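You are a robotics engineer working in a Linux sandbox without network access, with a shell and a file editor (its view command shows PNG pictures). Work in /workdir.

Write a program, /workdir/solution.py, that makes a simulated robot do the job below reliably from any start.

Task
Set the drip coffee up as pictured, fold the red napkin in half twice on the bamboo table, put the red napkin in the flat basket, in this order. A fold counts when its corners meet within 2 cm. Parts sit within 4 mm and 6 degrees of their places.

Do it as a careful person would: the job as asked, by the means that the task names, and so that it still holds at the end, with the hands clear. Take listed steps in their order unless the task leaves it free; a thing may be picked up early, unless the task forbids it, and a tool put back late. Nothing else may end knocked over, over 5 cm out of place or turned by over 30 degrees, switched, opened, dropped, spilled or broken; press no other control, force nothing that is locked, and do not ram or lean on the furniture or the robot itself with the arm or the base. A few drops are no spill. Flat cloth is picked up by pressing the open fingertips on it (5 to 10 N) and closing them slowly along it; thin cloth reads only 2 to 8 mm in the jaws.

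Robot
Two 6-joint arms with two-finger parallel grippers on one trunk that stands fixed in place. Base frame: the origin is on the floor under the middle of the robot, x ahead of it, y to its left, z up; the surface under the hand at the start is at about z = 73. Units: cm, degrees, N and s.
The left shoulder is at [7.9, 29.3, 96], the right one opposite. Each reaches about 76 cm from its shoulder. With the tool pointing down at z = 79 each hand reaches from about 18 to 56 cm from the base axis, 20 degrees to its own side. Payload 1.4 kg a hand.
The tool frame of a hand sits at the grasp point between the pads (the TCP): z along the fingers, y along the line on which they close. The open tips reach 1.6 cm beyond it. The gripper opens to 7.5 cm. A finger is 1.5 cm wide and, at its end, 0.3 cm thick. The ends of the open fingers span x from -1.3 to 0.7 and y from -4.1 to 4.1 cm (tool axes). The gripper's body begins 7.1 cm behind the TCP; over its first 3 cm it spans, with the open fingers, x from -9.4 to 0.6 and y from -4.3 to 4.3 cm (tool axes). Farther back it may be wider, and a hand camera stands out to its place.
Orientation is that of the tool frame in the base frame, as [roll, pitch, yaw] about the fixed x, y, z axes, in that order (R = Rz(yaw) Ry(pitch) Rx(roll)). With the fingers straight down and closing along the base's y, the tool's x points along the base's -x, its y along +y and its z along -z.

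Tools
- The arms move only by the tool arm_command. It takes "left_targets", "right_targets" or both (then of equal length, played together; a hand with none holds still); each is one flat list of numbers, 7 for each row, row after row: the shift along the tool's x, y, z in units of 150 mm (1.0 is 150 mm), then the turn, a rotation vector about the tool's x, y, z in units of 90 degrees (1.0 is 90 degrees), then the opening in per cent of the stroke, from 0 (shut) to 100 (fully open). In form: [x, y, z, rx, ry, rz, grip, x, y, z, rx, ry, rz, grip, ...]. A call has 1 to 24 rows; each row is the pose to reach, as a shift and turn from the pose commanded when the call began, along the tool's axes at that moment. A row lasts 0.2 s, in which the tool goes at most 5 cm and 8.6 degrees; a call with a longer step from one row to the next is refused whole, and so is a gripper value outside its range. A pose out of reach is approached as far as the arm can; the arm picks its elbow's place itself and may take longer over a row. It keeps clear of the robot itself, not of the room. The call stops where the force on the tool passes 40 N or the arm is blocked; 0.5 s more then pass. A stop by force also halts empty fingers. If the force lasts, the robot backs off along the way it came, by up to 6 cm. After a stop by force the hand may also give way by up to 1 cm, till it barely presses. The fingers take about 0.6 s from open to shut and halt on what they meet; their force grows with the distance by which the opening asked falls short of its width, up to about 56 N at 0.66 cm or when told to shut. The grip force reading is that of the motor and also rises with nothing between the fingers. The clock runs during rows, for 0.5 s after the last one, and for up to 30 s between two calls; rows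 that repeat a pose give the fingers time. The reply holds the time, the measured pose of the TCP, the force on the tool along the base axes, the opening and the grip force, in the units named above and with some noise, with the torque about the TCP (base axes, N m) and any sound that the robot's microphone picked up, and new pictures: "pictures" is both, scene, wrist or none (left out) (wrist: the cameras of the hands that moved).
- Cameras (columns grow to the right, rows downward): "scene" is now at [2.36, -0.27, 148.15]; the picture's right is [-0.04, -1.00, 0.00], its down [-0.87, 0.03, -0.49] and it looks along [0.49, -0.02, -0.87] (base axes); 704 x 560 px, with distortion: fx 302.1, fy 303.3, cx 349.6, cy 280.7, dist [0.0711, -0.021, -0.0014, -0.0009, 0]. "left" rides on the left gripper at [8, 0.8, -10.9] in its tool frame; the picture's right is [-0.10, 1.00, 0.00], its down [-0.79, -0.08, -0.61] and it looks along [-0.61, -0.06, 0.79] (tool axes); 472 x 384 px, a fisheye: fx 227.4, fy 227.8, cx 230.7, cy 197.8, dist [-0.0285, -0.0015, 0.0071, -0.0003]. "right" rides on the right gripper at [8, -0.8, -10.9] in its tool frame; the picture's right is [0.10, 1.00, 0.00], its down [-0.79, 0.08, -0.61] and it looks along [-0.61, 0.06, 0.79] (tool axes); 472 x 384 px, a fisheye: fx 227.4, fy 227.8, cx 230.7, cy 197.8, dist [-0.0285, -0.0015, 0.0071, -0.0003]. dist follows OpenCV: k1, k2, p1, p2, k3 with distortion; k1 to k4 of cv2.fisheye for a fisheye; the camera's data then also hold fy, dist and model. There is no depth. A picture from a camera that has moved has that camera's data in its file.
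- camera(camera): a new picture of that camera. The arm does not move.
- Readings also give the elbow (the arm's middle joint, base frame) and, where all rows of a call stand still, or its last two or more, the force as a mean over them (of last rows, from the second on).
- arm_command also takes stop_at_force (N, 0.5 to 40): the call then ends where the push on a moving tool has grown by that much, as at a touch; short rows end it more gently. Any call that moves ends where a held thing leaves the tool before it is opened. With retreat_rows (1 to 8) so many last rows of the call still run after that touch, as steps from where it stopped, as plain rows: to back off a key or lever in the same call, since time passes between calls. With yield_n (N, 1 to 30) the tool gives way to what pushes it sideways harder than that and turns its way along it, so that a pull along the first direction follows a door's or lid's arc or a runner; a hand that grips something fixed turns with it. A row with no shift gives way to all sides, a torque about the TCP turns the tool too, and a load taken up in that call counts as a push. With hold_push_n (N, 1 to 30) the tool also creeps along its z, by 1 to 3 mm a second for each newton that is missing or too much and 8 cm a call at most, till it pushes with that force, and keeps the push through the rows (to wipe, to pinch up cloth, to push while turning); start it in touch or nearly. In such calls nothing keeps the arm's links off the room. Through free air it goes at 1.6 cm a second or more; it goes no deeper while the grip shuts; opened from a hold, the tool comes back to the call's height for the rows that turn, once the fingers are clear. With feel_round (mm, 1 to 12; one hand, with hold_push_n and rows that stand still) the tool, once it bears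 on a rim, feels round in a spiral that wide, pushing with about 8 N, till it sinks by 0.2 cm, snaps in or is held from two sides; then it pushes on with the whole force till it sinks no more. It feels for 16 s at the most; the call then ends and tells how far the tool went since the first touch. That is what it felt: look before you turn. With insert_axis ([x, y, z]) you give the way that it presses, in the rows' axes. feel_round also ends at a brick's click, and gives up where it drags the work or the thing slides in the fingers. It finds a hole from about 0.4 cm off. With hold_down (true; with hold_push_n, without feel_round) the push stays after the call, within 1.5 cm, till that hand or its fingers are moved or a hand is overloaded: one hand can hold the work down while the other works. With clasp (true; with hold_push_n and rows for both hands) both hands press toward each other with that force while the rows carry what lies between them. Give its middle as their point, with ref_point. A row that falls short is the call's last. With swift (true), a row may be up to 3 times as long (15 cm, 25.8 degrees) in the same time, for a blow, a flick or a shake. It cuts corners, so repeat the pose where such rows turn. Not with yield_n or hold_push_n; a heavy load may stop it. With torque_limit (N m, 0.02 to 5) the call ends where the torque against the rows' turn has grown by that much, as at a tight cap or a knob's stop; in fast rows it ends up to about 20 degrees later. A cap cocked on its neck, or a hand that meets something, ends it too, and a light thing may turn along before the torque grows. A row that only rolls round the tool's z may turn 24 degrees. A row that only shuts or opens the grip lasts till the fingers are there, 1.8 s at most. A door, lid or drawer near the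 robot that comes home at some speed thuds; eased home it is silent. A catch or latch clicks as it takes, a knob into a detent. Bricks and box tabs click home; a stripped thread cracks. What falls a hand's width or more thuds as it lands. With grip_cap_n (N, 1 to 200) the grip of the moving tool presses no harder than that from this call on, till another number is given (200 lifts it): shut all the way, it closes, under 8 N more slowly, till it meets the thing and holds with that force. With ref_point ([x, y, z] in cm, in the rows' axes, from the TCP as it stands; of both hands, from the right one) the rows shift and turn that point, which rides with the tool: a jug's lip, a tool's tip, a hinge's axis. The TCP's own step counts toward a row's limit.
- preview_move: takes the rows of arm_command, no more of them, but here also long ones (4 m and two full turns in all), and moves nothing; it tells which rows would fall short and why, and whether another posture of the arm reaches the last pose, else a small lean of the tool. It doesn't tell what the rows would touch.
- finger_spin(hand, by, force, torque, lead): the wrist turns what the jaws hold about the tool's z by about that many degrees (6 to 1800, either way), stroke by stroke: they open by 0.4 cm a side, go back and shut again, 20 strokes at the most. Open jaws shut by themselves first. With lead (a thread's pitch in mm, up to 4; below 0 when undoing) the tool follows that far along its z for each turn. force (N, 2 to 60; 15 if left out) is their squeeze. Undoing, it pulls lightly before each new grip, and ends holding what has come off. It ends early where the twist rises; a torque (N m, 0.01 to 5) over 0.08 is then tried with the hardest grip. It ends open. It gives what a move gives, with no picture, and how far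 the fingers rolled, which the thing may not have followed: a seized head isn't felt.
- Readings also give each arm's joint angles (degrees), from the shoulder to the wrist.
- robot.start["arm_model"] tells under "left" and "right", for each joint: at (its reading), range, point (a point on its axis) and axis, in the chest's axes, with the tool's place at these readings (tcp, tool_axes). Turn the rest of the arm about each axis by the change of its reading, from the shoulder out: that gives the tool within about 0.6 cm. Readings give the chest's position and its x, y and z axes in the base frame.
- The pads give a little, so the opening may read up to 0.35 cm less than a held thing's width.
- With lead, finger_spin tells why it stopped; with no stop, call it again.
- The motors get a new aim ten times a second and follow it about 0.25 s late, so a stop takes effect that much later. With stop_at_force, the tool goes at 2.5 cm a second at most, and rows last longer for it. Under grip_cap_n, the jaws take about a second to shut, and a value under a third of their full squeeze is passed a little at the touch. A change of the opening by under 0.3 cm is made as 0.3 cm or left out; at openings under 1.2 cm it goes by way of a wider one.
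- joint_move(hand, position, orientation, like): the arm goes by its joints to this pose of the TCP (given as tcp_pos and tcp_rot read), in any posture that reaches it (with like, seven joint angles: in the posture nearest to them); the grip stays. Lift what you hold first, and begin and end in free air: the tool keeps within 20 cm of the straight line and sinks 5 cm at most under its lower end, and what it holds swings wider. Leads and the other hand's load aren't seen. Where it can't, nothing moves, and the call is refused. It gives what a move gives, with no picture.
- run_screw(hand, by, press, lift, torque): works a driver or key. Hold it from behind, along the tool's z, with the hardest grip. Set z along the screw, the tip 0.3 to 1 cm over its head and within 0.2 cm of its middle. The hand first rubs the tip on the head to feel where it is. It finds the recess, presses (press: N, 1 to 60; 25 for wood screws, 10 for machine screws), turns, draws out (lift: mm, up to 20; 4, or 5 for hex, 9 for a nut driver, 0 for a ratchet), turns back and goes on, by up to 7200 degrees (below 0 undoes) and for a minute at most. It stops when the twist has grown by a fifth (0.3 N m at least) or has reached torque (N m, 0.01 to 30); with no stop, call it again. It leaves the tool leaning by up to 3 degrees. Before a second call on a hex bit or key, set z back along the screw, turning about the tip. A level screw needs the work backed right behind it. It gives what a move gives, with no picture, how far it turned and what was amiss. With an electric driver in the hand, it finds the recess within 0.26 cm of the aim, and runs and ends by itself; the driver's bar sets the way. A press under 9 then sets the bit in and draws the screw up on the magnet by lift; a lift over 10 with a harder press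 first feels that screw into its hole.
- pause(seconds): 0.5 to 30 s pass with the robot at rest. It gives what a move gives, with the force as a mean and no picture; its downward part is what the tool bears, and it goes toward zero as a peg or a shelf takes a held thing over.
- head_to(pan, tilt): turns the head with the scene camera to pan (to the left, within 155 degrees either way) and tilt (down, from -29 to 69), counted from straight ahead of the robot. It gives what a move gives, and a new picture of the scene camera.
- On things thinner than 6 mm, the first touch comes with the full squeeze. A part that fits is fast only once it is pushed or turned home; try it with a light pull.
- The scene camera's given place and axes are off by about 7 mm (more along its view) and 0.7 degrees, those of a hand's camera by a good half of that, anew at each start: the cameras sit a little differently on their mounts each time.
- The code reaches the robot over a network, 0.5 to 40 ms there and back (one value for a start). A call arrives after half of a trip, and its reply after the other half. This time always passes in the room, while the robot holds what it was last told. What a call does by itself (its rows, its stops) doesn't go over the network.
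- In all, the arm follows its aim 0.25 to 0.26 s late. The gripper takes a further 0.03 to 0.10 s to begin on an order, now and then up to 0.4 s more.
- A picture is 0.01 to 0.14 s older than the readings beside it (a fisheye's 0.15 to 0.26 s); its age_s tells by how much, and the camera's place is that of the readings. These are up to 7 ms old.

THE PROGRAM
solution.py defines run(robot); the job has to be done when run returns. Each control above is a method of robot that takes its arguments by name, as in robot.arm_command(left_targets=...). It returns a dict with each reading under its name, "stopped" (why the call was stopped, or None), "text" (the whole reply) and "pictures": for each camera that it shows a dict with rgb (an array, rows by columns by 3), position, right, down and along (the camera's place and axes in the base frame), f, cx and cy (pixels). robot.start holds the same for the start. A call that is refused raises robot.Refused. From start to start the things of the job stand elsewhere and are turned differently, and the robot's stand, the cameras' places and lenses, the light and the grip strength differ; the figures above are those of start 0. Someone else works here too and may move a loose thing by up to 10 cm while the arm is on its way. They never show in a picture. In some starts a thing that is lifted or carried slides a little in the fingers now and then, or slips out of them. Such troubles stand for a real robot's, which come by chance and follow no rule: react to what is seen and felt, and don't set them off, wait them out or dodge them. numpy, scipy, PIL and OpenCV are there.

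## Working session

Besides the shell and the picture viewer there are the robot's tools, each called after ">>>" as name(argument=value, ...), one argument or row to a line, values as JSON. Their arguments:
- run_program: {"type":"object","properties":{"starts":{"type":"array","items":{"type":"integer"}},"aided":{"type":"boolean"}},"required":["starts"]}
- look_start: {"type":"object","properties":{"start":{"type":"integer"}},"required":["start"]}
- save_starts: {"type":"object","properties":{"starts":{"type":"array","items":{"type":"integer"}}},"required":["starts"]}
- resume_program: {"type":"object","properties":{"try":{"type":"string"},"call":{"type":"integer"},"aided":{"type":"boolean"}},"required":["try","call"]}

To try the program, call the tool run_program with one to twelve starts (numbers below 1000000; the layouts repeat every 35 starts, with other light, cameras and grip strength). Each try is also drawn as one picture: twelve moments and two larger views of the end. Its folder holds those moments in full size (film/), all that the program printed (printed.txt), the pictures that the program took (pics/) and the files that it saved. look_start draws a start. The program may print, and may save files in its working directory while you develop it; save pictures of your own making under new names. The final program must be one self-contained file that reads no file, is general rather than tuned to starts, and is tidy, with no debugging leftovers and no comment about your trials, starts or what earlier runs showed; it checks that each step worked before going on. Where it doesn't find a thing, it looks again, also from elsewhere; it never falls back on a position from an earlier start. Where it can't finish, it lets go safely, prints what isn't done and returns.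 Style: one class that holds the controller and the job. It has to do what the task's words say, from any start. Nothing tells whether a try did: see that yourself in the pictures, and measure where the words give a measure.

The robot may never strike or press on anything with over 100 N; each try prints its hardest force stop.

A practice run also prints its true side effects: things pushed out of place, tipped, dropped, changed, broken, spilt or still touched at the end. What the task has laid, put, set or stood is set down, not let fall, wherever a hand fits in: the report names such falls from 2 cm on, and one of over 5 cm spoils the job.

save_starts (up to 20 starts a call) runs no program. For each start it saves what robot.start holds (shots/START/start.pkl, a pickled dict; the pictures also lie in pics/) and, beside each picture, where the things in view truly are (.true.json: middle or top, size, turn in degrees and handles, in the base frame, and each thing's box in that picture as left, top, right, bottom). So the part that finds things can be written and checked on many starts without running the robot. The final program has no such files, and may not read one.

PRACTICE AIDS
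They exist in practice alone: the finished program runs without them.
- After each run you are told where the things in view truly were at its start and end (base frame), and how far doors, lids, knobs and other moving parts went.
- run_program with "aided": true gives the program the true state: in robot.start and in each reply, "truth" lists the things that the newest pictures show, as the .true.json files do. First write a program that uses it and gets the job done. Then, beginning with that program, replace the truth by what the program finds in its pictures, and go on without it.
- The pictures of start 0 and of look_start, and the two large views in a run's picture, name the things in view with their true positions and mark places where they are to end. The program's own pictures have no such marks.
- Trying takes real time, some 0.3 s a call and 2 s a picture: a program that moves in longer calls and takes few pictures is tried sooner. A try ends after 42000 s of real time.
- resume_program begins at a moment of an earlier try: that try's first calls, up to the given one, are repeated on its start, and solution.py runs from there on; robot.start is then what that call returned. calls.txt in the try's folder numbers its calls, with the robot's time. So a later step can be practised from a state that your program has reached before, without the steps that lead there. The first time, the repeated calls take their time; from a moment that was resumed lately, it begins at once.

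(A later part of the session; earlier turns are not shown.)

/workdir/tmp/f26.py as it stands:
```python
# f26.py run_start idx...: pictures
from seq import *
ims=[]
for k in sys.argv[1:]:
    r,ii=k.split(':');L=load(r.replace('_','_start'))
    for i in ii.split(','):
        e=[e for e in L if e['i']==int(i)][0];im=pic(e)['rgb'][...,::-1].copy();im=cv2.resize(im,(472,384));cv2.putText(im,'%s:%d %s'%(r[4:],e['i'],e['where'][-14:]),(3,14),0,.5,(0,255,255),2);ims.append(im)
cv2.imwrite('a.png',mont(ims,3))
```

```bash
cd /workdir/tmp; python3 f40.py 046 047 048 049 | cut -c1-175; python3 f33.py 048 049 | cut -c1-220
```

```text
046 1001 40 s  1.0, 0.1 lean  6 sw   0 lev -1.0 F  9.4 roll  2.0>10.7 mv  2.0, 0.0, 0.1 gap 0.22 dz  0.1 z2 1.2 out 0.0 0.0 c1  0.1, 0.5 c2  -0.9,-0.0
046 1003 40 s  1.2, 0.4 lean  6 sw   0 lev -0.9 F  9.9 roll  2.3>11.0 mv  2.0, 0.2, 0.2 gap 0.18 dz  2.0 z2 -0.3 out 0.0 0.0 c1 -0.0, 1.5 c2  -0.4, 0.4
046 1004 40 s  1.3, 1.1 lean  6 sw   0 lev -1.0 F  9.1 roll  2.0>10.3 mv  1.8,-0.1, 0.1 gap 0.18 dz  2.4 z2 -0.2 out 0.0 0.0 c1  1.2, 1.1 c2 -11.3,-7.6
046 t981 40 s  0.9, 0.3 lean  6 sw   0 lev  1.0 F  9.6 roll  1.8>10.7 mv  2.4, 0.1, 0.0 gap 0.20 dz  0.1 z2 1.0 out 0.0 0.0 c1  3.7, 0.6 c2   3.6,-0.1
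046 t982 49 s  0.3, 1.7 lean  6 sw   0 lev -2.0 F  7.8 roll  1.0> 7.7 mv  1.3,-0.2, 0.1 gap 0.23 dz  2.3 z2 -1.7 out 0.0 0.0 c1  2.4,-1.8 c2   1.9,-4.3
046 t985 40 s  0.6, 0.2 lean  6 sw   0 lev -0.4 F 10.2 roll  1.2> 7.8 mv  1.8, 0.0, 0.0 gap 0.84 dz  0.9 z2 0.7 out 0.0 0.0 c1  1.2, 0.9 c2  -1.6,-0.2
046 t986 43 s  1.3, 0.7 lean  6 sw   0 lev  1.0 F  7.7 roll  2.2> 9.8 mv  1.8, 0.2,-0.0 gap 0.21 dz  0.3 z2 1.1 out 0.0 0.0 c1  0.3, 0.8 c2  -0.8, 0.6
046 t987 46 s  0.8,-0.2 lean  4 sw   5 lev -0.3 F 10.0 roll  1.3> 8.8 mv  1.7, 0.2, 0.0 gap 0.24 dz  0.6 z2 1.2 out 0.0 0.0 c1  1.9, 0.1 c2   1.5, 0.8
046 t989 46 s  0.4,-0.2 lean  6 sw   0 lev -0.9 F  9.5 roll  0.8> 9.4 mv  2.2,-0.1,-0.0 gap 0.22 dz  0.9 z2 1.9 out 0.0 0.0 c1  0.3, 1.0 c2  -0.8, 1.6
046 t992 40 s  1.5, 0.6 lean  6 sw   0 lev  0.8 F  9.0 roll 11.3>17.3 mv  0.9, 0.5, 0.5 gap 0.22 dz  0.8 z2 0.9 out 0.0 0.0 c1 -1.3, 3.0 c2  -3.1, 2.2
046 t996 40 s  1.5, 0.5 lean  6 sw   0 lev  0.1 F  8.2 roll  1.7>10.2 mv  2.2,-0.1, 0.1 gap 0.18 dz  0.0 z2 -0.2 out 0.0 0.0 c1  0.3, 1.0 c2  -9.7,-3.3
046 t997 40 s  0.4,-0.5 lean  6 sw   0 lev -0.1 F  9.2 roll  1.4> 9.6 mv  2.0,-0.2, 0.0 gap 0.22 dz  2.2 z2 0.0 out 0.0 0.0 c1  2.9,-0.9 c2   2.4,-1.1
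047 1016 40 s -0.1,-0.9 lean  8 sw   0 lev  0.9 F  8.8 roll  1.7> 6.7 mv  1.9,-0.0, 0.1 gap 0.76 dz  1.2 z2 -0.8 out 0.0 2.4 
047 1016 55 s -0.2,-0.5 lean  8 sw   0 lev  0.7 F  9.1 roll  1.9> 8.1 mv  2.3, 0.0, 0.0 gap 0.23 dz  0.4 z2 1.0 out 0.0 0.0 c1 -0.3,-1.1 c2  -0.1, 0.4
047 1020 40 s  0.8,-0.3 lean  8 sw   0 lev -0.2 F  7.5 roll  1.5> 7.7 mv  2.4,-0.5, 0.0 gap 0.15 dz  0.0 z2 1.1 out 0.0 0.0 c1  0.0,-0.7 c2  -1.1,-0.8
047 1021 40 s  0.2,-0.3 lean  8 sw   0 lev -0.7 F 10.4 roll  1.6> 7.1 mv  2.0,-0.0, 0.0 gap 0.24 dz  1.8 z2 0.8 out 0.0 0.0 c1  0.3,-0.5 c2  -2.4, 0.4
047 1022 49 s -0.1,-0.5 lean  8 sw   0 lev  0.0 F  8.7 roll  0.9> 6.4 mv  1.9, 0.1, 0.0 gap 0.25 dz  2.6 z2 -0.0 out 0.0 0.0 
047 1024 40 s -0.4,-0.7 lean  8 sw   0 lev -2.0 F 10.5 roll  1.5> 5.8 mv  1.4,-0.1, 0.0 gap 0.80 dz -0.1 z2 1.0 out 0.0 0.0 
047 1024 58 s -0.2,-0.5 lean  8 sw   0 lev  1.2 F  8.3 roll  1.5> 7.9 mv  2.3,-0.5,-0.0 gap 0.23 dz  0.4 z2 1.0 out 0.0 0.0 c1  0.6, 0.5 c2  -0.7, 1.1
047 1031 40 s  0.2, 0.1 lean  8 sw   0 lev  0.4 F  7.9 roll  2.5> 8.3 mv  2.4,-0.4, 0.1 gap 0.28 dz -0.1 z2 0.3 out 0.0 0.0 c1  1.2,-0.8 c2   0.3,-0.4
047 1032 40 s -0.1,-0.8 lean  8 sw   0 lev -1.6 F  8.5 roll  0.9> 5.6 mv  1.9,-0.1,-0.0 gap 0.24 dz  0.2 z2 0.7 out 0.0 0.0 c1  0.4,-1.4 c2  -0.6,-0.3
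047 1038 43 s -0.4,-0.5 lean  8 sw   0 lev -1.1 F  7.6 roll  2.7> 7.6 mv  1.8, 0.1,-0.0 gap 0.70 dz -0.1 z2 0.9 out 0.0 0.0 
047 1038 61 s -0.5,-0.6 lean  8 sw   0 lev  0.4 F  7.2 roll  2.6> 8.9 mv  2.3,-0.3, 0.1 gap 0.29 dz -0.7 z2 1.1 out 0.0 0.0 c1 -0.8, 2.5 c2  -3.0, 2.4
047 1039 40 s  0.7,-0.2 lean  8 sw   0 lev  1.0 F  9.2 roll  2.1> 7.5 mv  1.9,-0.3, 0.0 gap 0.80 dz  1.0 z2 1.0 out 0.0 0.0 
047 1039 58 s  0.3,-0.2 lean  8 sw   0 lev  0.8 F  8.8 roll  2.0> 8.0 mv  2.4,-0.3, 0.0 gap 0.73 dz  1.0 z2 0.2 out 0.0 0.0 
047 1039 76 s  0.0, 0.0 lean  8 sw   0 lev  1.4 F  8.8 roll  1.7> 7.3 mv  2.2,-0.3, 0.0 gap 0.28 dz  1.4 z2 -0.1 out 0.0 0.0 
047 1040 40 s  0.7,-0.6 lean  8 sw   0 lev -0.2 F  9.5 roll  1.2> 6.7 mv  2.3,-0.2, 0.0 gap 0.21 dz  1.3 z2 -0.2 out 0.0 0.1 c1  0.1,-0.6 c2  -1.1, 0.5
047 1042 40 s  0.1,-0.2 lean  8 sw   0 lev -1.4 F  9.4 roll  1.8> 7.6 mv  2.3,-0.4,-0.0 gap 0.21 dz  0.7 z2 0.3 out 0.0 0.0 
048 1051 117 s  1.2,-0.8 lean  8 sw   0 lev -0.8 F  8.2 roll  1.3> 7.1 mv  2.3,-0.1,-0.0 gap 0.18 dz  0.8 z2 0.6 out 0.0 0.0 c1  0.6,-1.0 c2   0.7, 0.3
048 1053 117 s  0.7,-1.1 lean  8 sw   0 lev  0.4 F  8.8 roll  0.2> 5.5 mv  2.1,-0.2,-0.0 gap 0.22 dz -0.1 z2 0.5 out 0.0 0.0 c1 -1.1, 0.3 c2  -1.5, 1.1
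048 1058 236 s  0.8,-0.5 lean  8 sw   0 lev -1.1 F  7.9 roll  2.5> 7.7 mv  2.0, 0.2, 0.0 gap 0.23 dz  0.0 z2 0.1 out 0.0 0.0 
048 1060 121 s  0.4,-0.6 lean  8 sw   0 lev -0.3 F 11.1 roll  1.7> 7.9 mv  2.4, 0.1, 0.1 gap 0.25 dz  0.0 z2 -0.0 out 0.0 0.0 c1  0.2, 0.2 c2   0.1, 0.4
048 1061 125 s  2.8, 0.6 lean  8 sw   0 lev -1.1 F 10.7 roll  2.2> 8.1 mv  2.2, 0.2, 0.0 gap 0.18 dz  0.9 z2 0.2 out 0.0 0.8 c1 -0.2, 1.2 c2  -2.1, 1.3
048 1063 130 s  0.9,-0.2 lean  8 sw   0 lev  1.5 F  9.2 roll 12.0>16.9 mv  1.9, 0.2, 0.7 gap 0.21 dz -0.1 z2 1.4 out 0.0 0.0 c1  0.3, 0.1 c2  -0.7, 1.0
048 1070 170 s -0.9,-3.1 lean  8 sw   0 lev  1.3 F 10.2 roll  1.8> 7.8 mv  2.2,-0.1, 0.1 gap 0.20 dz  0.0 z2 0.9 out 0.0 0.0 c1  2.3,-1.8 c2   0.2, 1.2
048 1076 121 s  1.4,-0.5 lean  8 sw   0 lev  0.8 F  8.4 roll  2.4> 8.1 mv  2.1,-0.1, 0.0 gap 0.26 dz  1.3 z2 -0.1 out 0.0 0.0 
048 1076 132 s  0.7, 0.0 lean  8 sw   0 lev -0.1 F  9.0 roll  2.8> 8.8 mv  2.4,-0.2, 0.0 gap 0.24 dz  2.6 z2 0.1 out 0.0 0.0 c1  2.3,-0.9 c2   1.5,-0.5
048 1078 195 s  0.7,-0.7 lean  8 sw   0 lev -0.6 F 10.2 roll  0.4> 4.0 mv  1.3, 0.1, 0.0 gap 1.05 dz  1.6 z2 -0.7 out 0.0 3.9 
048 1078 214 s  0.1,-0.3 lean  8 sw   0 lev  1.0 F  8.9 roll  1.7> 5.8 mv  1.6, 0.4, 0.1 gap 0.28 dz -0.2 z2 0.5 out 0.0 0.0 c1 -0.1, 0.4 c2  -0.7, 1.1
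048 1083 152 s  0.8,-0.6 lean  8 sw   0 lev  1.3 F  7.7 roll  1.7> 6.1 mv  1.7,-0.1, 0.0 gap 0.84 dz -0.4 z2 0.5 out 0.0 0.0 
048 1083 168 s  0.3,-0.2 lean  8 sw   0 lev  0.3 F  7.0 roll  2.2> 7.7 mv  2.1,-0.2, 0.0 gap 0.85 dz  0.3 z2 0.7 out 0.0 0.0 
048 1083 184 s  0.1,-0.2 lean  8 sw   0 lev  0.2 F 10.2 roll  2.1> 7.7 mv  2.2,-0.0, 0.0 gap 0.34 dz -0.3 z2 0.5 out 0.0 0.0 c1 -0.4, 0.3 c2  -0.8, 0.9
048 t846 130 s  1.3, 0.4 lean  8 sw   0 lev -1.1 F  8.7 roll  1.6> 7.2 mv  2.2,-0.5,-0.0 gap 0.22 dz  0.2 z2 1.2 out 0.0 0.0 c1 -1.1, 0.6 c2  -2.0, 0.3
048 t864 137 s -0.3,-1.1 lean  8 sw   0 lev  1.8 F  8.1 roll  2.9> 8.8 mv  2.1,-0.3, 0.1 gap 0.19 dz  0.0 z2 1.3 out 0.0 0.0 c1  1.2,-0.7 c2  -0.0, 0.4
049 1085 149 s  1.0,-0.1 lean  8 sw   0 lev -0.9 F  9.4 roll  2.0> 7.9 mv  2.5, 0.0, 0.1 gap 0.17 dz  0.4 z2 -0.3 out 0.0 2.7 c1 -2.0, 0.2 c2 -13.6,-6.7
049 1087 133 s  0.6, 0.4 lean  8 sw   0 lev  1.3 F  8.7 roll 12.3>10.3 mv -1.4, 0.6, 0.5 gap 0.84 dz  1.2 z2 0.8 out 0.0 0.7 
049 1087 152 s  0.7, 0.4 lean  8 sw   0 lev  3.0 F  7.8 roll 12.1>10.5 mv -1.3, 0.5, 0.5 gap 0.84 dz  0.9 z2 1.3 out 0.0 0.0 
049 1087 171 s  0.6, 0.5 lean  8 sw   0 lev  1.6 F  9.2 roll 11.3>16.1 mv  1.7, 0.5, 0.7 gap 0.23 dz  0.4 z2 2.0 out 0.0 0.0 c1  0.9, 1.7 c2   1.0, 0.6
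049 1090 143 s  0.2,-1.3 lean  8 sw   0 lev -0.3 F  7.9 roll  0.8> 6.3 mv  2.3,-0.1,-0.0 gap 0.29 dz -0.2 z2 0.5 out 0.0 0.0 c1  0.4,-0.2 c2  -0.1, 0.9
049 1092 171 s  0.8,-0.2 lean  8 sw   0 lev -0.3 F  8.8 roll  1.5> 6.8 mv  2.2,-0.3, 0.0 gap 0.17 dz  0.1 z2 1.0 out 0.0 0.0 c1  2.5,-1.6 c2   2.2,-1.4
049 1094 125 s -0.4,-1.0 lean  8 sw   0 lev -0.6 F  8.7 roll -0.5> 5.1 mv  2.2,-0.5,-0.1 gap 0.20 dz  1.1 z2 0.2 out 0.0 0.0 c1  0.6,-0.1 c2  -1.1, 2.0
049 1097 114 s  0.9,-0.4 lean  8 sw   0 lev  0.5 F  9.3 roll  1.2> 6.6 mv  2.1,-0.0,-0.0 gap 0.22 dz  0.0 z2 0.1 out 0.0 0.1 c1  1.4,-0.5 c2   1.2, 0.6
049 1101 157 s  1.2, 0.6 lean  8 sw   0 lev -0.4 F  8.8 roll  1.8> 7.6 mv  2.4,-0.4,-0.0 gap 0.19 dz  0.2 z2 1.1 out 0.0 0.0 c1  0.8,-0.0 c2  -0.1,-0.7
049 1105 130 s  1.6,-0.2 lean  8 sw   0 lev -0.9 F  9.8 roll  2.7> 8.4 mv  2.3, 0.1, 0.0 gap 0.21 dz  0.1 z2 1.1 out 0.0 0.0 c1  0.3, 0.4 c2   0.7, 0.0
049 1108 188 s  1.6, 0.7 lean  8 sw   0 lev  0.8 F  8.9 roll  1.3> 7.6 mv  2.5,-0.5, 0.1 gap 0.15 dz  0.3 z2 0.9 out 0.0 0.0 
049 1113 147 s  2.0, 0.2 lean  8 sw   0 lev -0.8 F  9.8 roll  2.2> 8.9 mv  2.5, 0.5, 0.1 gap 0.16 dz  1.4 z2 -0.5 out 0.0 1.9 c1 -0.5,-0.0 c2 -11.7,-7.3
049 1116 130 s  1.0, 1.1 lean  8 sw   0 lev  0.8 F  9.4 roll  1.4> 6.5 mv  1.9,-0.5,-0.0 gap 0.21 dz  2.0 z2 0.2 out 0.0 0.0 c1  2.1, 1.3 c2  -0.9, 2.2
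049 1118 164 s  0.8, 0.2 lean  8 sw   0 lev -0.6 F  7.9 roll  2.3> 8.5 mv  2.4,-0.3, 0.1 gap 0.19 dz -0.3 z2 1.2 out 0.0 0.0 c1  2.7,-0.5 c2   2.3,-1.2
1051 tip-seen -2.8,-1.0 seen-c3 -0.0, 1.0 z 1.3 gap 0.17 | c1-tip  0.4,-1.4 2.7 c2-tip  0.5,-0.3 2.0 | pinch tip-c2  0.7,-0.3 s 1.2 | c0  0.7,-1.3 c1  0.6,-1.0 0.1 c2  0.7, 0.3 0.0
1053 tip-seen -4.9, 0.1 seen-c3 -0.9, 0.8 z 1.4 gap 0.22 | c1-tip  0.9,-0.8 1.7 c2-tip  1.0, 0.4 1.8 | pinch tip-c2  0.3,-0.1 s 0.7 | c0  0.3,-0.1 c1 -1.1, 0.3 1.3 c2 -1.5, 1.1 0.6
1060 tip-seen -4.1,-0.7 seen-c3 -1.2, 0.3 z 1.3 gap 0.25 | c1-tip  0.9,-0.0 1.8 c2-tip  0.8, 1.0 1.8 | pinch tip-c2 -0.0,-1.0 s 0.4 | c0  0.1, 0.3 c1  0.2, 0.2 0.8 c2  0.1, 0.4 0.8
1061 tip-seen -3.6,-1.1 seen-c3  0.3, 0.6 z 1.3 gap 0.16 | c1-tip -0.7, 0.3 2.8 c2-tip -0.7, 0.3 2.0 | pinch tip-c2  1.6,-0.9 s 2.8 | c0  2.1,-3.3 c1 -0.2, 1.2 0.0 c2 -2.1, 1.3 0.2
1063 tip-seen -3.6,-0.5 seen-c3  0.1,-0.6 z 1.2 gap 0.21 | c1-tip  0.1, 0.7 2.8 c2-tip -0.1, 0.6 3.0 | pinch tip-c2  0.9,-1.3 s 0.9 | c0  0.6,-0.1 c1  0.3, 0.1 0.1 c2 -0.7, 1.0 0.1
1070 tip-seen -5.3, 1.2 seen-c3  1.7,-2.6 z 1.3 gap 0.20 | c1-tip  5.9,-0.3 0.8 c2-tip  0.8, 0.6 2.2 | pinch tip-c2 -0.1,-1.0 s -0.9 | c0 -0.6,-0.7 c1  2.3,-1.8 0.7 c2  0.2, 1.2 0.1
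1076 tip-seen -2.6,-1.6 seen-c3  0.2, 0.7 z 1.3 gap 0.24 | c1-tip  0.3,-0.1 4.0 c2-tip  0.2, 0.5 1.6 | pinch tip-c2  0.9,-1.0 s 0.7 | c0  0.8,-0.5 c1  2.3,-0.9 0.1 c2  1.5,-0.5 1.2
1078 tip-seen -3.9,-0.5 seen-c3  0.6, 0.1 z 1.1 gap 0.28 | c1-tip -0.5, 0.4 1.7 c2-tip -0.5, 0.7 1.9 | pinch tip-c2  1.3,-0.6 s 0.1 | c0  0.2, 0.1 c1 -0.1, 0.4 1.5 c2 -0.7, 1.1 0.6
1083 tip-seen -4.4,-0.7 seen-c3 -0.8, 0.1 z 1.3 gap 0.34 | c1-tip  0.8, 1.1 1.6 c2-tip  0.9, 0.9 1.7 | pinch tip-c2 -0.1,-1.5 s 0.1 | c0  0.3,-0.3 c1 -0.4, 0.3 1.2 c2 -0.8, 0.9 0.7
t846 tip-seen -5.4, 0.2 seen-c3  1.6,-1.0 z 1.4 gap 0.22 | c1-tip -0.4, 1.6 1.8 c2-tip -0.6,-0.2 1.7 | pinch tip-c2  1.3,-0.8 s 1.3 | c0  1.0,-0.4 c1 -1.1, 0.6 0.3 c2 -2.0, 0.3 0.4
t864 tip-seen -2.5,-1.8 seen-c3  0.2, 1.0 z 1.4 gap 0.19 | c1-tip -0.5,-1.4 2.5 c2-tip -0.5, 0.1 2.5 | pinch tip-c2  1.5,-0.9 s -0.3 | c0 -0.4, 1.4 c1  1.2,-0.7 0.1 c2 -0.0, 0.4 0.8
1085 tip-seen -2.9,-1.2 seen-c3 -0.4,-0.3 z 1.1 gap 0.17 | c1-tip  0.5, 0.5 1.3 c2-tip -7.6,-9.1 1.7 | pinch tip-c2  0.6,-1.3 s 1.0 | c0  0.3, 0.4 c1 -2.0, 0.2 0.9 c2 -13.6,-6.7 1.5
1087 tip-seen -2.7,-1.1 seen-c3  0.3, 0.5 z 1.4 gap 0.23 | c1-tip -0.3, 1.0 4.4 c2-tip -0.4,-0.0 4.1 | pinch tip-c2  1.4,-1.0 s 0.6 | c0  0.2, 1.1 c1  0.9, 1.7 0.4 c2  1.0, 0.6 0.3
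1090 tip-seen -3.0,-0.8 seen-c3 -0.0, 0.3 z 1.4 gap 0.29 | c1-tip -0.3,-0.7 1.7 c2-tip -0.2, 0.5 1.9 | pinch tip-c2  1.1,-0.6 s 0.1 | c0 -0.0, 0.2 c1  0.4,-0.2 1.2 c2 -0.1, 0.9 0.6
1092 tip-seen -2.7,-1.7 seen-c3  0.3,-0.8 z 1.3 gap 0.17 | c1-tip  0.1, 1.3 2.3 c2-tip  0.2, 1.1 2.2 | pinch tip-c2  0.8,-1.3 s 0.8 | c0  0.8,-0.2 c1  2.5,-1.6 0.0 c2  2.2,-1.4 0.2
1094 tip-seen -2.1,-1.5 seen-c3 -1.0, 0.8 z 1.2 gap 0.20 | c1-tip  0.1,-0.8 3.1 c2-tip  0.2, 1.0 1.9 | pinch tip-c2  0.1,-0.8 s -0.4 | c0 -0.9, 1.4 c1  0.6,-0.1 0.8 c2 -1.1, 2.0 0.4
1097 tip-seen -3.2,-0.9 seen-c3  1.1,-0.6 z 1.3 gap 0.19 | c1-tip -0.3, 0.6 1.4 c2-tip -0.3, 1.2 1.4 | pinch tip-c2  1.3,-1.5 s 0.9 | c0  1.0,-0.3 c1  1.4,-0.5 1.0 c2  1.2, 0.6 0.8
1101 tip-seen -2.5,-1.3 seen-c3  0.0, 1.0 z 1.3 gap 0.19 | c1-tip  0.1, 0.0 2.9 c2-tip  0.0,-0.6 2.7 | pinch tip-c2  1.2,-0.3 s 1.2 | c0  0.5, 0.6 c1  0.8,-0.0 0.6 c2 -0.1,-0.7 0.6
1105 tip-seen -3.0,-1.0 seen-c3 -0.2,-0.0 z 1.2 gap 0.21 | c1-tip  0.9, 0.8 2.7 c2-tip  0.9, 0.4 2.5 | pinch tip-c2  0.5,-1.2 s 1.6 | c0  0.7,-0.6 c1  0.3, 0.4 0.5 c2  0.7, 0.0 0.4
1113 tip-seen -3.0,-1.2 seen-c3  2.7,-0.2 z 1.3 gap 0.16 | c1-tip -1.5, 0.7 1.9 c2-tip -9.5,-8.0 1.6 | pinch tip-c2  2.4,-1.1 s 2.0 | c0  1.0,-1.1 c1 -0.5,-0.0 0.6 c2 -11.7,-7.3 1.5
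1116 tip-seen -2.8,-1.5 seen-c3 -0.7, 2.0 z 1.4 gap 0.21 | c1-tip  0.2, 0.0 3.8 c2-tip  0.2,-0.1 1.9 | pinch tip-c2  0.8,-0.5 s 1.0 | c0 -0.2, 2.2 c1  2.1, 1.3 0.0 c2 -0.9, 2.2 0.5
1118 tip-seen -2.9,-1.4 seen-c3 -0.8,-0.5 z 1.2 gap 0.19 | c1-tip  0.9, 1.2 2.3 c2-tip  0.9, 0.4 2.6 | pinch tip-c2  0.1,-1.8 s 0.8 | c0  0.5, 0.1 c1  2.7,-0.5 0.0 c2  2.3,-1.2 0.1
```

```bash
cd /workdir/runs; for r in 049_start1087 048_start1063; do echo $r; grep -n 'second_fold\|@ level\|@ pressed\|NAP\|hem\|>>' $r/out.txt | awk '/second_fold/{f=1} f{print}' | cut -c1-190 | head -48; done
```

```text
049_start1087
372:#178 t409 w2367 second_fold>take_open_corner>pinch>travel l 1 [22.07 40.95 99.98] lag [-0.01 -0.03  0.01] F [-0.1, 0.1, 0.6] gap 7.34 0.2 
374:    NAP 130 l [60.1 25.4  0.1] [30.7 19.2  0.3] [30.2 18.7  0.1] [59.5 26.2  0.1] 0.53
375:#180 t415 w2388 second_fold>take_open_corner>pinch>travel l 25 [32.24 19.89 83.7 ] lag [-0.07 -0.    0.05] F [-0.8, 0.7, -1.0] gap 5.05 0.1 
376:    hem l 5 from [31.4 19.2] by [-0.41 -0.03  0.  ]
378:    NAP 131 l [60.1 25.4  0.1] [30.7 19.2  0.3] [30.2 18.7  0.1] [59.5 26.2  0.1] 0.53
379:#181 t417 w2397 second_fold>take_open_corner>pinch l 7 [32.05 19.04 79.43] lag [ 0.08 -0.12  0.12] F [1.6, 0.1, 0.6] gap 5.05 0.1 
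380:    hem l 2.5 from [30.99 19.17] by [-0.1   0.04  0.  ]
382:    NAP 132 l [60.1 25.4  0.1] [30.7 19.2  0.3] [30.2 18.7  0.1] [59.5 26.2  0.1] 0.53
383:#182 t419 w2406 second_fold>take_open_corner>pinch l 6 [32.06 18.77 76.57] lag [ 0.11 -0.02  0.25] F [0.2, 0.5, 0.6] gap 5.05 0.0 
384:    hem l 1.5 from [30.89 19.21] by [ 0.03 -0.04  0.  ]
385:#183 t422 w2428 second_fold>take_open_corner>pinch>press l 10 [32.18 18.41 74.47] lag [0. 0. 0.] F [-1.4, 0.0, 6.5] gap 5.02 0.1 
386:@ level l 1.37 F6>-1.2
387:#184 t424 w2448 second_fold>take_open_corner>pinch>press l 5 [32.3  18.38 74.37] lag [0. 0. 0.] F [-2.1, -1.2, 9.5] gap 5.02 0.1 
388:@ level l 1.23 F10>-1.2
389:#185 t425 w2467 second_fold>take_open_corner>pinch>press l 5 [32.33 18.4  74.29] lag [0. 0. 0.] F [-2.0, -0.1, 8.6] gap 5.02 0.0 
390:@ level l 1.07 F9>-1.2
391:#186 t426 w2487 second_fold>take_open_corner>pinch>press l 5 [32.39 18.38 74.2 ] lag [0. 0. 0.] F [-2.2, -0.2, 9.9] gap 5.02 0.0 
392:@ level l 1.13 F10>-1.2
393:#187 t428 w2505 second_fold>take_open_corner>pinch>press l 5 [32.46 18.37 74.15] lag [0. 0. 0.] F [-1.5, 0.3, 8.3] gap 5.02 0.1 
394:@ level l 0.91 F8>-1.2
395:#188 t430 w2522 second_fold>take_open_corner>pinch>press l 5 [32.45 18.41 74.07] lag [0. 0. 0.] F [-0.7, -0.6, 8.3] gap 5.02 0.2 
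396:@ level l 1.17 F8>-1.2
397:#189 t431 w2539 second_fold>take_open_corner>pinch>press l 5 [32.35 18.38 74.04] lag [0. 0. 0.] F [-1.7, 1.1, 8.4] gap 5.05 0.5 
398:@ level l 0.71 F8>-1.2
399:#190 t433 w2562 second_fold>take_open_corner>pinch>press l 5 [32.33 18.35 73.95] lag [0. 0. 0.] F [-1.6, 0.9, 8.1] gap 5.05 1.6 
400:@ level l 0.64 F8>-1.2
402:    NAP 133 l [60.1 25.4  0.1] [31.3 19.5  0.2] [30.8 19.   0.1] [59.5 26.2  0.1] 0.52
403:#191 t433 w2574 second_fold>take_open_corner>pinch>pressed>pressed l 1 [32.33 18.35 73.95] lag [0. 0. 0.] F [-1.5, 0.3, 8.7] gap 5.05 1.0 
404:@ pressed l obs 133 miss [0.11 0.03] z -0.62 roll 12.3 [0. 8. 0.]
406:    NAP 134 l [56.6 26.4  0.3] [29.5 18.8  2.6] [30.5 18.6  1.5] [56.  27.   0.1] 0.51
407:#192 t437 w2655 second_fold>take_open_corner>pinch l 17 [30.88 18.61 74.48] lag [0. 0. 0.] F [-6.9, -3.2, 8.3] gap 0.93 31.9 
409:    NAP 135 l [56.6 26.4  0.3] [31.4 19.4  5.7] [32.5 18.7  4.5] [56.  27.   0.1] 0.5
410:#193 t439 w2695 second_fold>take_open_corner>pinch>rise l 7 [32.64 19.34 77.48] lag [ 1.88  0.75 -0.04] F [0.4, -0.2, 0.7] gap 0.84 35.2 
412:    NAP 136 l [56.6 26.4  0.3] [30.5 18.9  3.9] [30.8 18.   3.5] [56.  27.   0.1] 0.51
413:#195 t442 w2736 second_fold>take_open_corner>open_toward l 5 [31.81 19.3  77.44] lag [-0.02  0.07 -0.05] F [0.4, -0.2, -0.5] gap 3.02 0.1 
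415:    NAP 137 l [56.6 26.4  0.3] [28.2 19.3  0.5] [28.  18.7  0.6] [56.  27.   0.1] 0.52
416:#196 t444 w2767 second_fold>take_open_corner>rise l 9 [31.8  19.51 83.26] lag [-0.12  0.11 -0.19] F [-0.7, 0.8, 0.4] gap 3.02 0.1 
418:    NAP 138 l [56.6 26.4  0.3] [28.2 19.3  0.5] [28.  18.7  0.6] [56.  27.   0.1] 0.52
419:#197 t446 w2777 second_fold>take_open_corner>flatten>travel l 8 [33.94 18.24 83.61] lag [-0.19 -0.07 -0.03] F [-1.2, 0.4, -0.4] gap 5.02 0.1 
420:    hem l 4 from [30.92 19.17] by [-2.38  0.35  0.  ]
422:    NAP 139 l [56.6 26.4  0.3] [28.2 19.3  0.5] [28.  18.7  0.6] [56.  27.   0.1] 0.52
423:#198 t449 w2787 second_fold>take_open_corner>flatten>travel l 8 [31.9  18.84 79.75] lag [ 0.04 -0.03  0.12] F [0.3, 0.5, 0.3] gap 5.02 0.1 
424:    hem l 2.0 from [28.53 19.52] by [0.21 0.   0.  ]
425:#199 t450 w2792 second_fold>take_open_corner>flatten>smooth>touch l 4 [35.19 19.53 80.58] lag [-0.09 -0.04 -0.  ] F [-1.2, 0.9, 1.2] gap 1.42 0.1 
427:    NAP 140 l [56.6 26.4  0.3] [28.2 19.3  0.5] [28.  18.7  0.6] [56.  27.   0.1] 0.52
428:#200 t452 w2801 second_fold>take_open_corner>flatten>smooth>touch l 6 [35.48 19.41 76.92] lag [ 0.05 -0.02  0.12] F [-0.6, 0.2, 0.0] gap 1.42 0.0 
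430:    NAP 141 l [56.6 26.4  0.3] [28.1 19.3  0.5] [27.9 18.7  0.6] [56.  27.   0.1] 0.52
431:#201 t455 w2848 second_fold>take_open_corner>flatten>smooth>touch l 10 [35.29 19.26 74.74] lag [0. 0. 0.] F [0.1, 0.9, 5.2] gap 1.3 0.0 
048_start1063
354:#172 t406 w2024 second_fold>take_open_corner>pinch>travel l 1 [22.04 41.01 99.95] lag [-0.03  0.02  0.  ] F [-0.7, -1.1, -0.7] gap 7.33 0.1 
356:    NAP 127 l [60.9 28.1  0.2] [31.5 23.3  0.3] [30.5 23.3  0.1] [60.1 29.2  0.1] 0.54
357:#174 t412 w2044 second_fold>take_open_corner>pinch>travel l 25 [31.9  23.53 83.69] lag [-0.    0.05  0.07] F [0.5, 0.1, 0.2] gap 5.04 0.1 
358:    hem l 5 from [31.  22.8] by [-0.4   0.09  0.  ]
360:    NAP 128 l [60.9 28.1  0.2] [31.5 23.3  0.3] [30.5 23.3  0.1] [60.1 29.2  0.1] 0.54
361:#175 t415 w2052 second_fold>take_open_corner>pinch l 7 [31.72 22.79 79.41] lag [ 0.15 -0.05  0.11] F [-0.3, 0.8, 0.1] gap 5.04 0.1 
362:    hem l 2.5 from [30.6  22.89] by [ 0.   -0.01  0.  ]
364:    NAP 129 l [60.9 28.1  0.2] [31.5 23.3  0.3] [30.5 23.3  0.1] [60.1 29.2  0.1] 0.54
365:#176 t417 w2058 second_fold>take_open_corner>pinch l 6 [31.91 22.3  76.38] lag [ 0.27 -0.11  0.07] F [0.3, 0.0, 0.7] gap 5.04 0.1 
366:    hem l 1.5 from [30.6  22.87] by [0.04 0.04 0.  ]
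367:#177 t417 w2061 second_fold>take_open_corner>pinch>nudge l 1 [31.61 22.49 76.03] lag [ 0.2  -0.02  0.07] F [0.0, 0.6, 0.0] gap 5.04 0.0 
368:#178 t420 w2084 second_fold>take_open_corner>pinch>press l 10 [31.93 22.28 74.59] lag [0. 0. 0.] F [-2.6, -0.3, 9.1] gap 5.02 0.1 
369:@ level l 1.21 F9>-1.2
370:#179 t422 w2103 second_fold>take_open_corner>pinch>press l 5 [31.99 22.28 74.52] lag [0. 0. 0.] F [-2.0, -0.2, 8.4] gap 5.02 0.1 
371:@ level l 1.31 F8>-1.2
372:#180 t423 w2121 second_fold>take_open_corner>pinch>press l 5 [32.1  22.3  74.46] lag [0. 0. 0.] F [-2.5, -1.0, 10.4] gap 5.02 0.0 
373:@ level l 1.12 F10>-1.2
374:#181 t425 w2139 second_fold>take_open_corner>pinch>press l 5 [32.07 22.3  74.39] lag [0. 0. 0.] F [-2.4, -0.7, 8.3] gap 5.04 0.2 
375:@ level l 1.09 F8>-1.2
376:#182 t426 w2158 second_fold>take_open_corner>pinch>press l 5 [32.06 22.33 74.32] lag [0. 0. 0.] F [-2.6, 0.0, 9.7] gap 5.04 0.2 
377:@ level l 1.18 F10>-1.2
378:#183 t428 w2175 second_fold>take_open_corner>pinch>press l 5 [32.01 22.29 74.26] lag [0. 0. 0.] F [-1.9, 0.1, 9.3] gap 5.07 0.5 
379:@ level l 0.93 F9>-1.2
380:#184 t429 w2195 second_fold>take_open_corner>pinch>press l 5 [31.99 22.28 74.19] lag [0. 0. 0.] F [-3.6, 1.9, 9.9] gap 5.07 1.6 
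381:@ level l 0.68 F10>-1.2
382:#185 t431 w2213 second_fold>take_open_corner>pinch>press l 5 [31.92 22.31 74.12] lag [0. 0. 0.] F [-1.7, 0.3, 9.4] gap 5.07 1.5 
383:@ level l 0.57 F9>-1.2
385:    NAP 130 l [60.9 28.1  0.2] [32.  23.4  0.3] [31.1 23.4  0.4] [60.1 29.2  0.1] 0.53
386:#186 t432 w2223 second_fold>take_open_corner>pinch>pressed>pressed l 1 [31.92 22.31 74.12] lag [0. 0. 0.] F [-2.3, 0.7, 9.2] gap 5.07 2.0 
387:@ pressed l obs 130 miss [-0.06  0.08] z -0.45 roll 12.0 [0. 8. 0.]
389:    NAP 131 l [58.8 29.7  0.2] [33.6 23.4  2. ] [33.5 23.3  2.2] [58.1 30.3  0.1] 0.49
390:#187 t436 w2279 second_fold>take_open_corner>pinch l 17 [33.62 22.93 74.82] lag [0. 0. 0.] F [-1.8, 0.0, 5.9] gap 0.21 33.2 
392:    NAP 132 l [59.2 29.6  0.2] [33.  23.7  4.2] [32.9 23.6  4.3] [58.5 30.2  0.1] 0.5
393:#188 t438 w2307 second_fold>take_open_corner>pinch>rise l 7 [32.98 23.23 76.92] lag [-0.6   0.25 -0.79] F [0.6, 0.3, -0.8] gap 0.21 33.3 
394:#190 t441 w2356 second_fold l 10 [33.28 24.32 75.65] lag [0.04 0.06 0.07] F [0.5, -0.6, -0.9] gap 0.21 33.3 
396:    NAP 133 r [59.2 29.6  0.2] [33.2 25.   2.5] [33.1 25.   2.7] [58.5 30.2  0.1] 0.49
397:#192 t448 w2452 second_fold>pinch>travel r 30 [35.08  6.61 84.13] lag [0.09 0.18 0.53] F [-0.3, -0.2, 0.2] gap 5.04 0.1 
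398:    hem r 5 from [33.4  9. ] by [-2.03  2.95  0.  ]
400:    NAP 134 r [59.2 29.6  0.2] [33.2 25.   2.5] [33.1 25.   2.7] [58.5 30.2  0.1] 0.49
401:#193 t451 w2488 second_fold>pinch r 8 [32.61 11.01 79.34] lag [0.13 0.04 0.08] F [0.6, -0.7, 0.2] gap 5.04 0.0 
402:    hem r 2.5 from [31.37 11.95] by [-0.14 -0.05  0.  ]
404:    NAP 135 r [59.2 29.6  0.2] [33.2 25.   2.5] [33.1 25.   2.7] [58.5 30.2  0.1] 0.49
405:#194 t453 w2518 second_fold>pinch r 6 [32.33 11.99 76.54] lag [ 0.18 -0.04  0.28] F [0.6, 0.0, -0.5] gap 5.04 0.0 
406:    hem r 1.5 from [31.23 11.9 ] by [-0.07  0.07  0.  ]
407:#195 t454 w2528 second_fold>pinch>nudge r 1 [32.02 12.28 75.91] lag [0.14 0.03 0.22] F [-1.0, -1.8, 0.8] gap 5.04 0.1 
408:#196 t456 w2561 second_fold>pinch>press r 10 [32.02 13.03 74.75] lag [0. 0. 0.] F [-3.0, -3.6, 6.0] gap 5.07 0.8 
409:@ level r 1.41 F6>-1.2
410:#197 t458 w2579 second_fold>pinch>press r 5 [31.98 13.2  74.65] lag [0. 0. 0.] F [-2.7, -4.5, 7.4] gap 5.07 1.5 
```

```bash
cd /workdir/tmp; python3 f26.py 049_1087:129,132,133,152,171 048_1063:130
```

```text
(no output)
```

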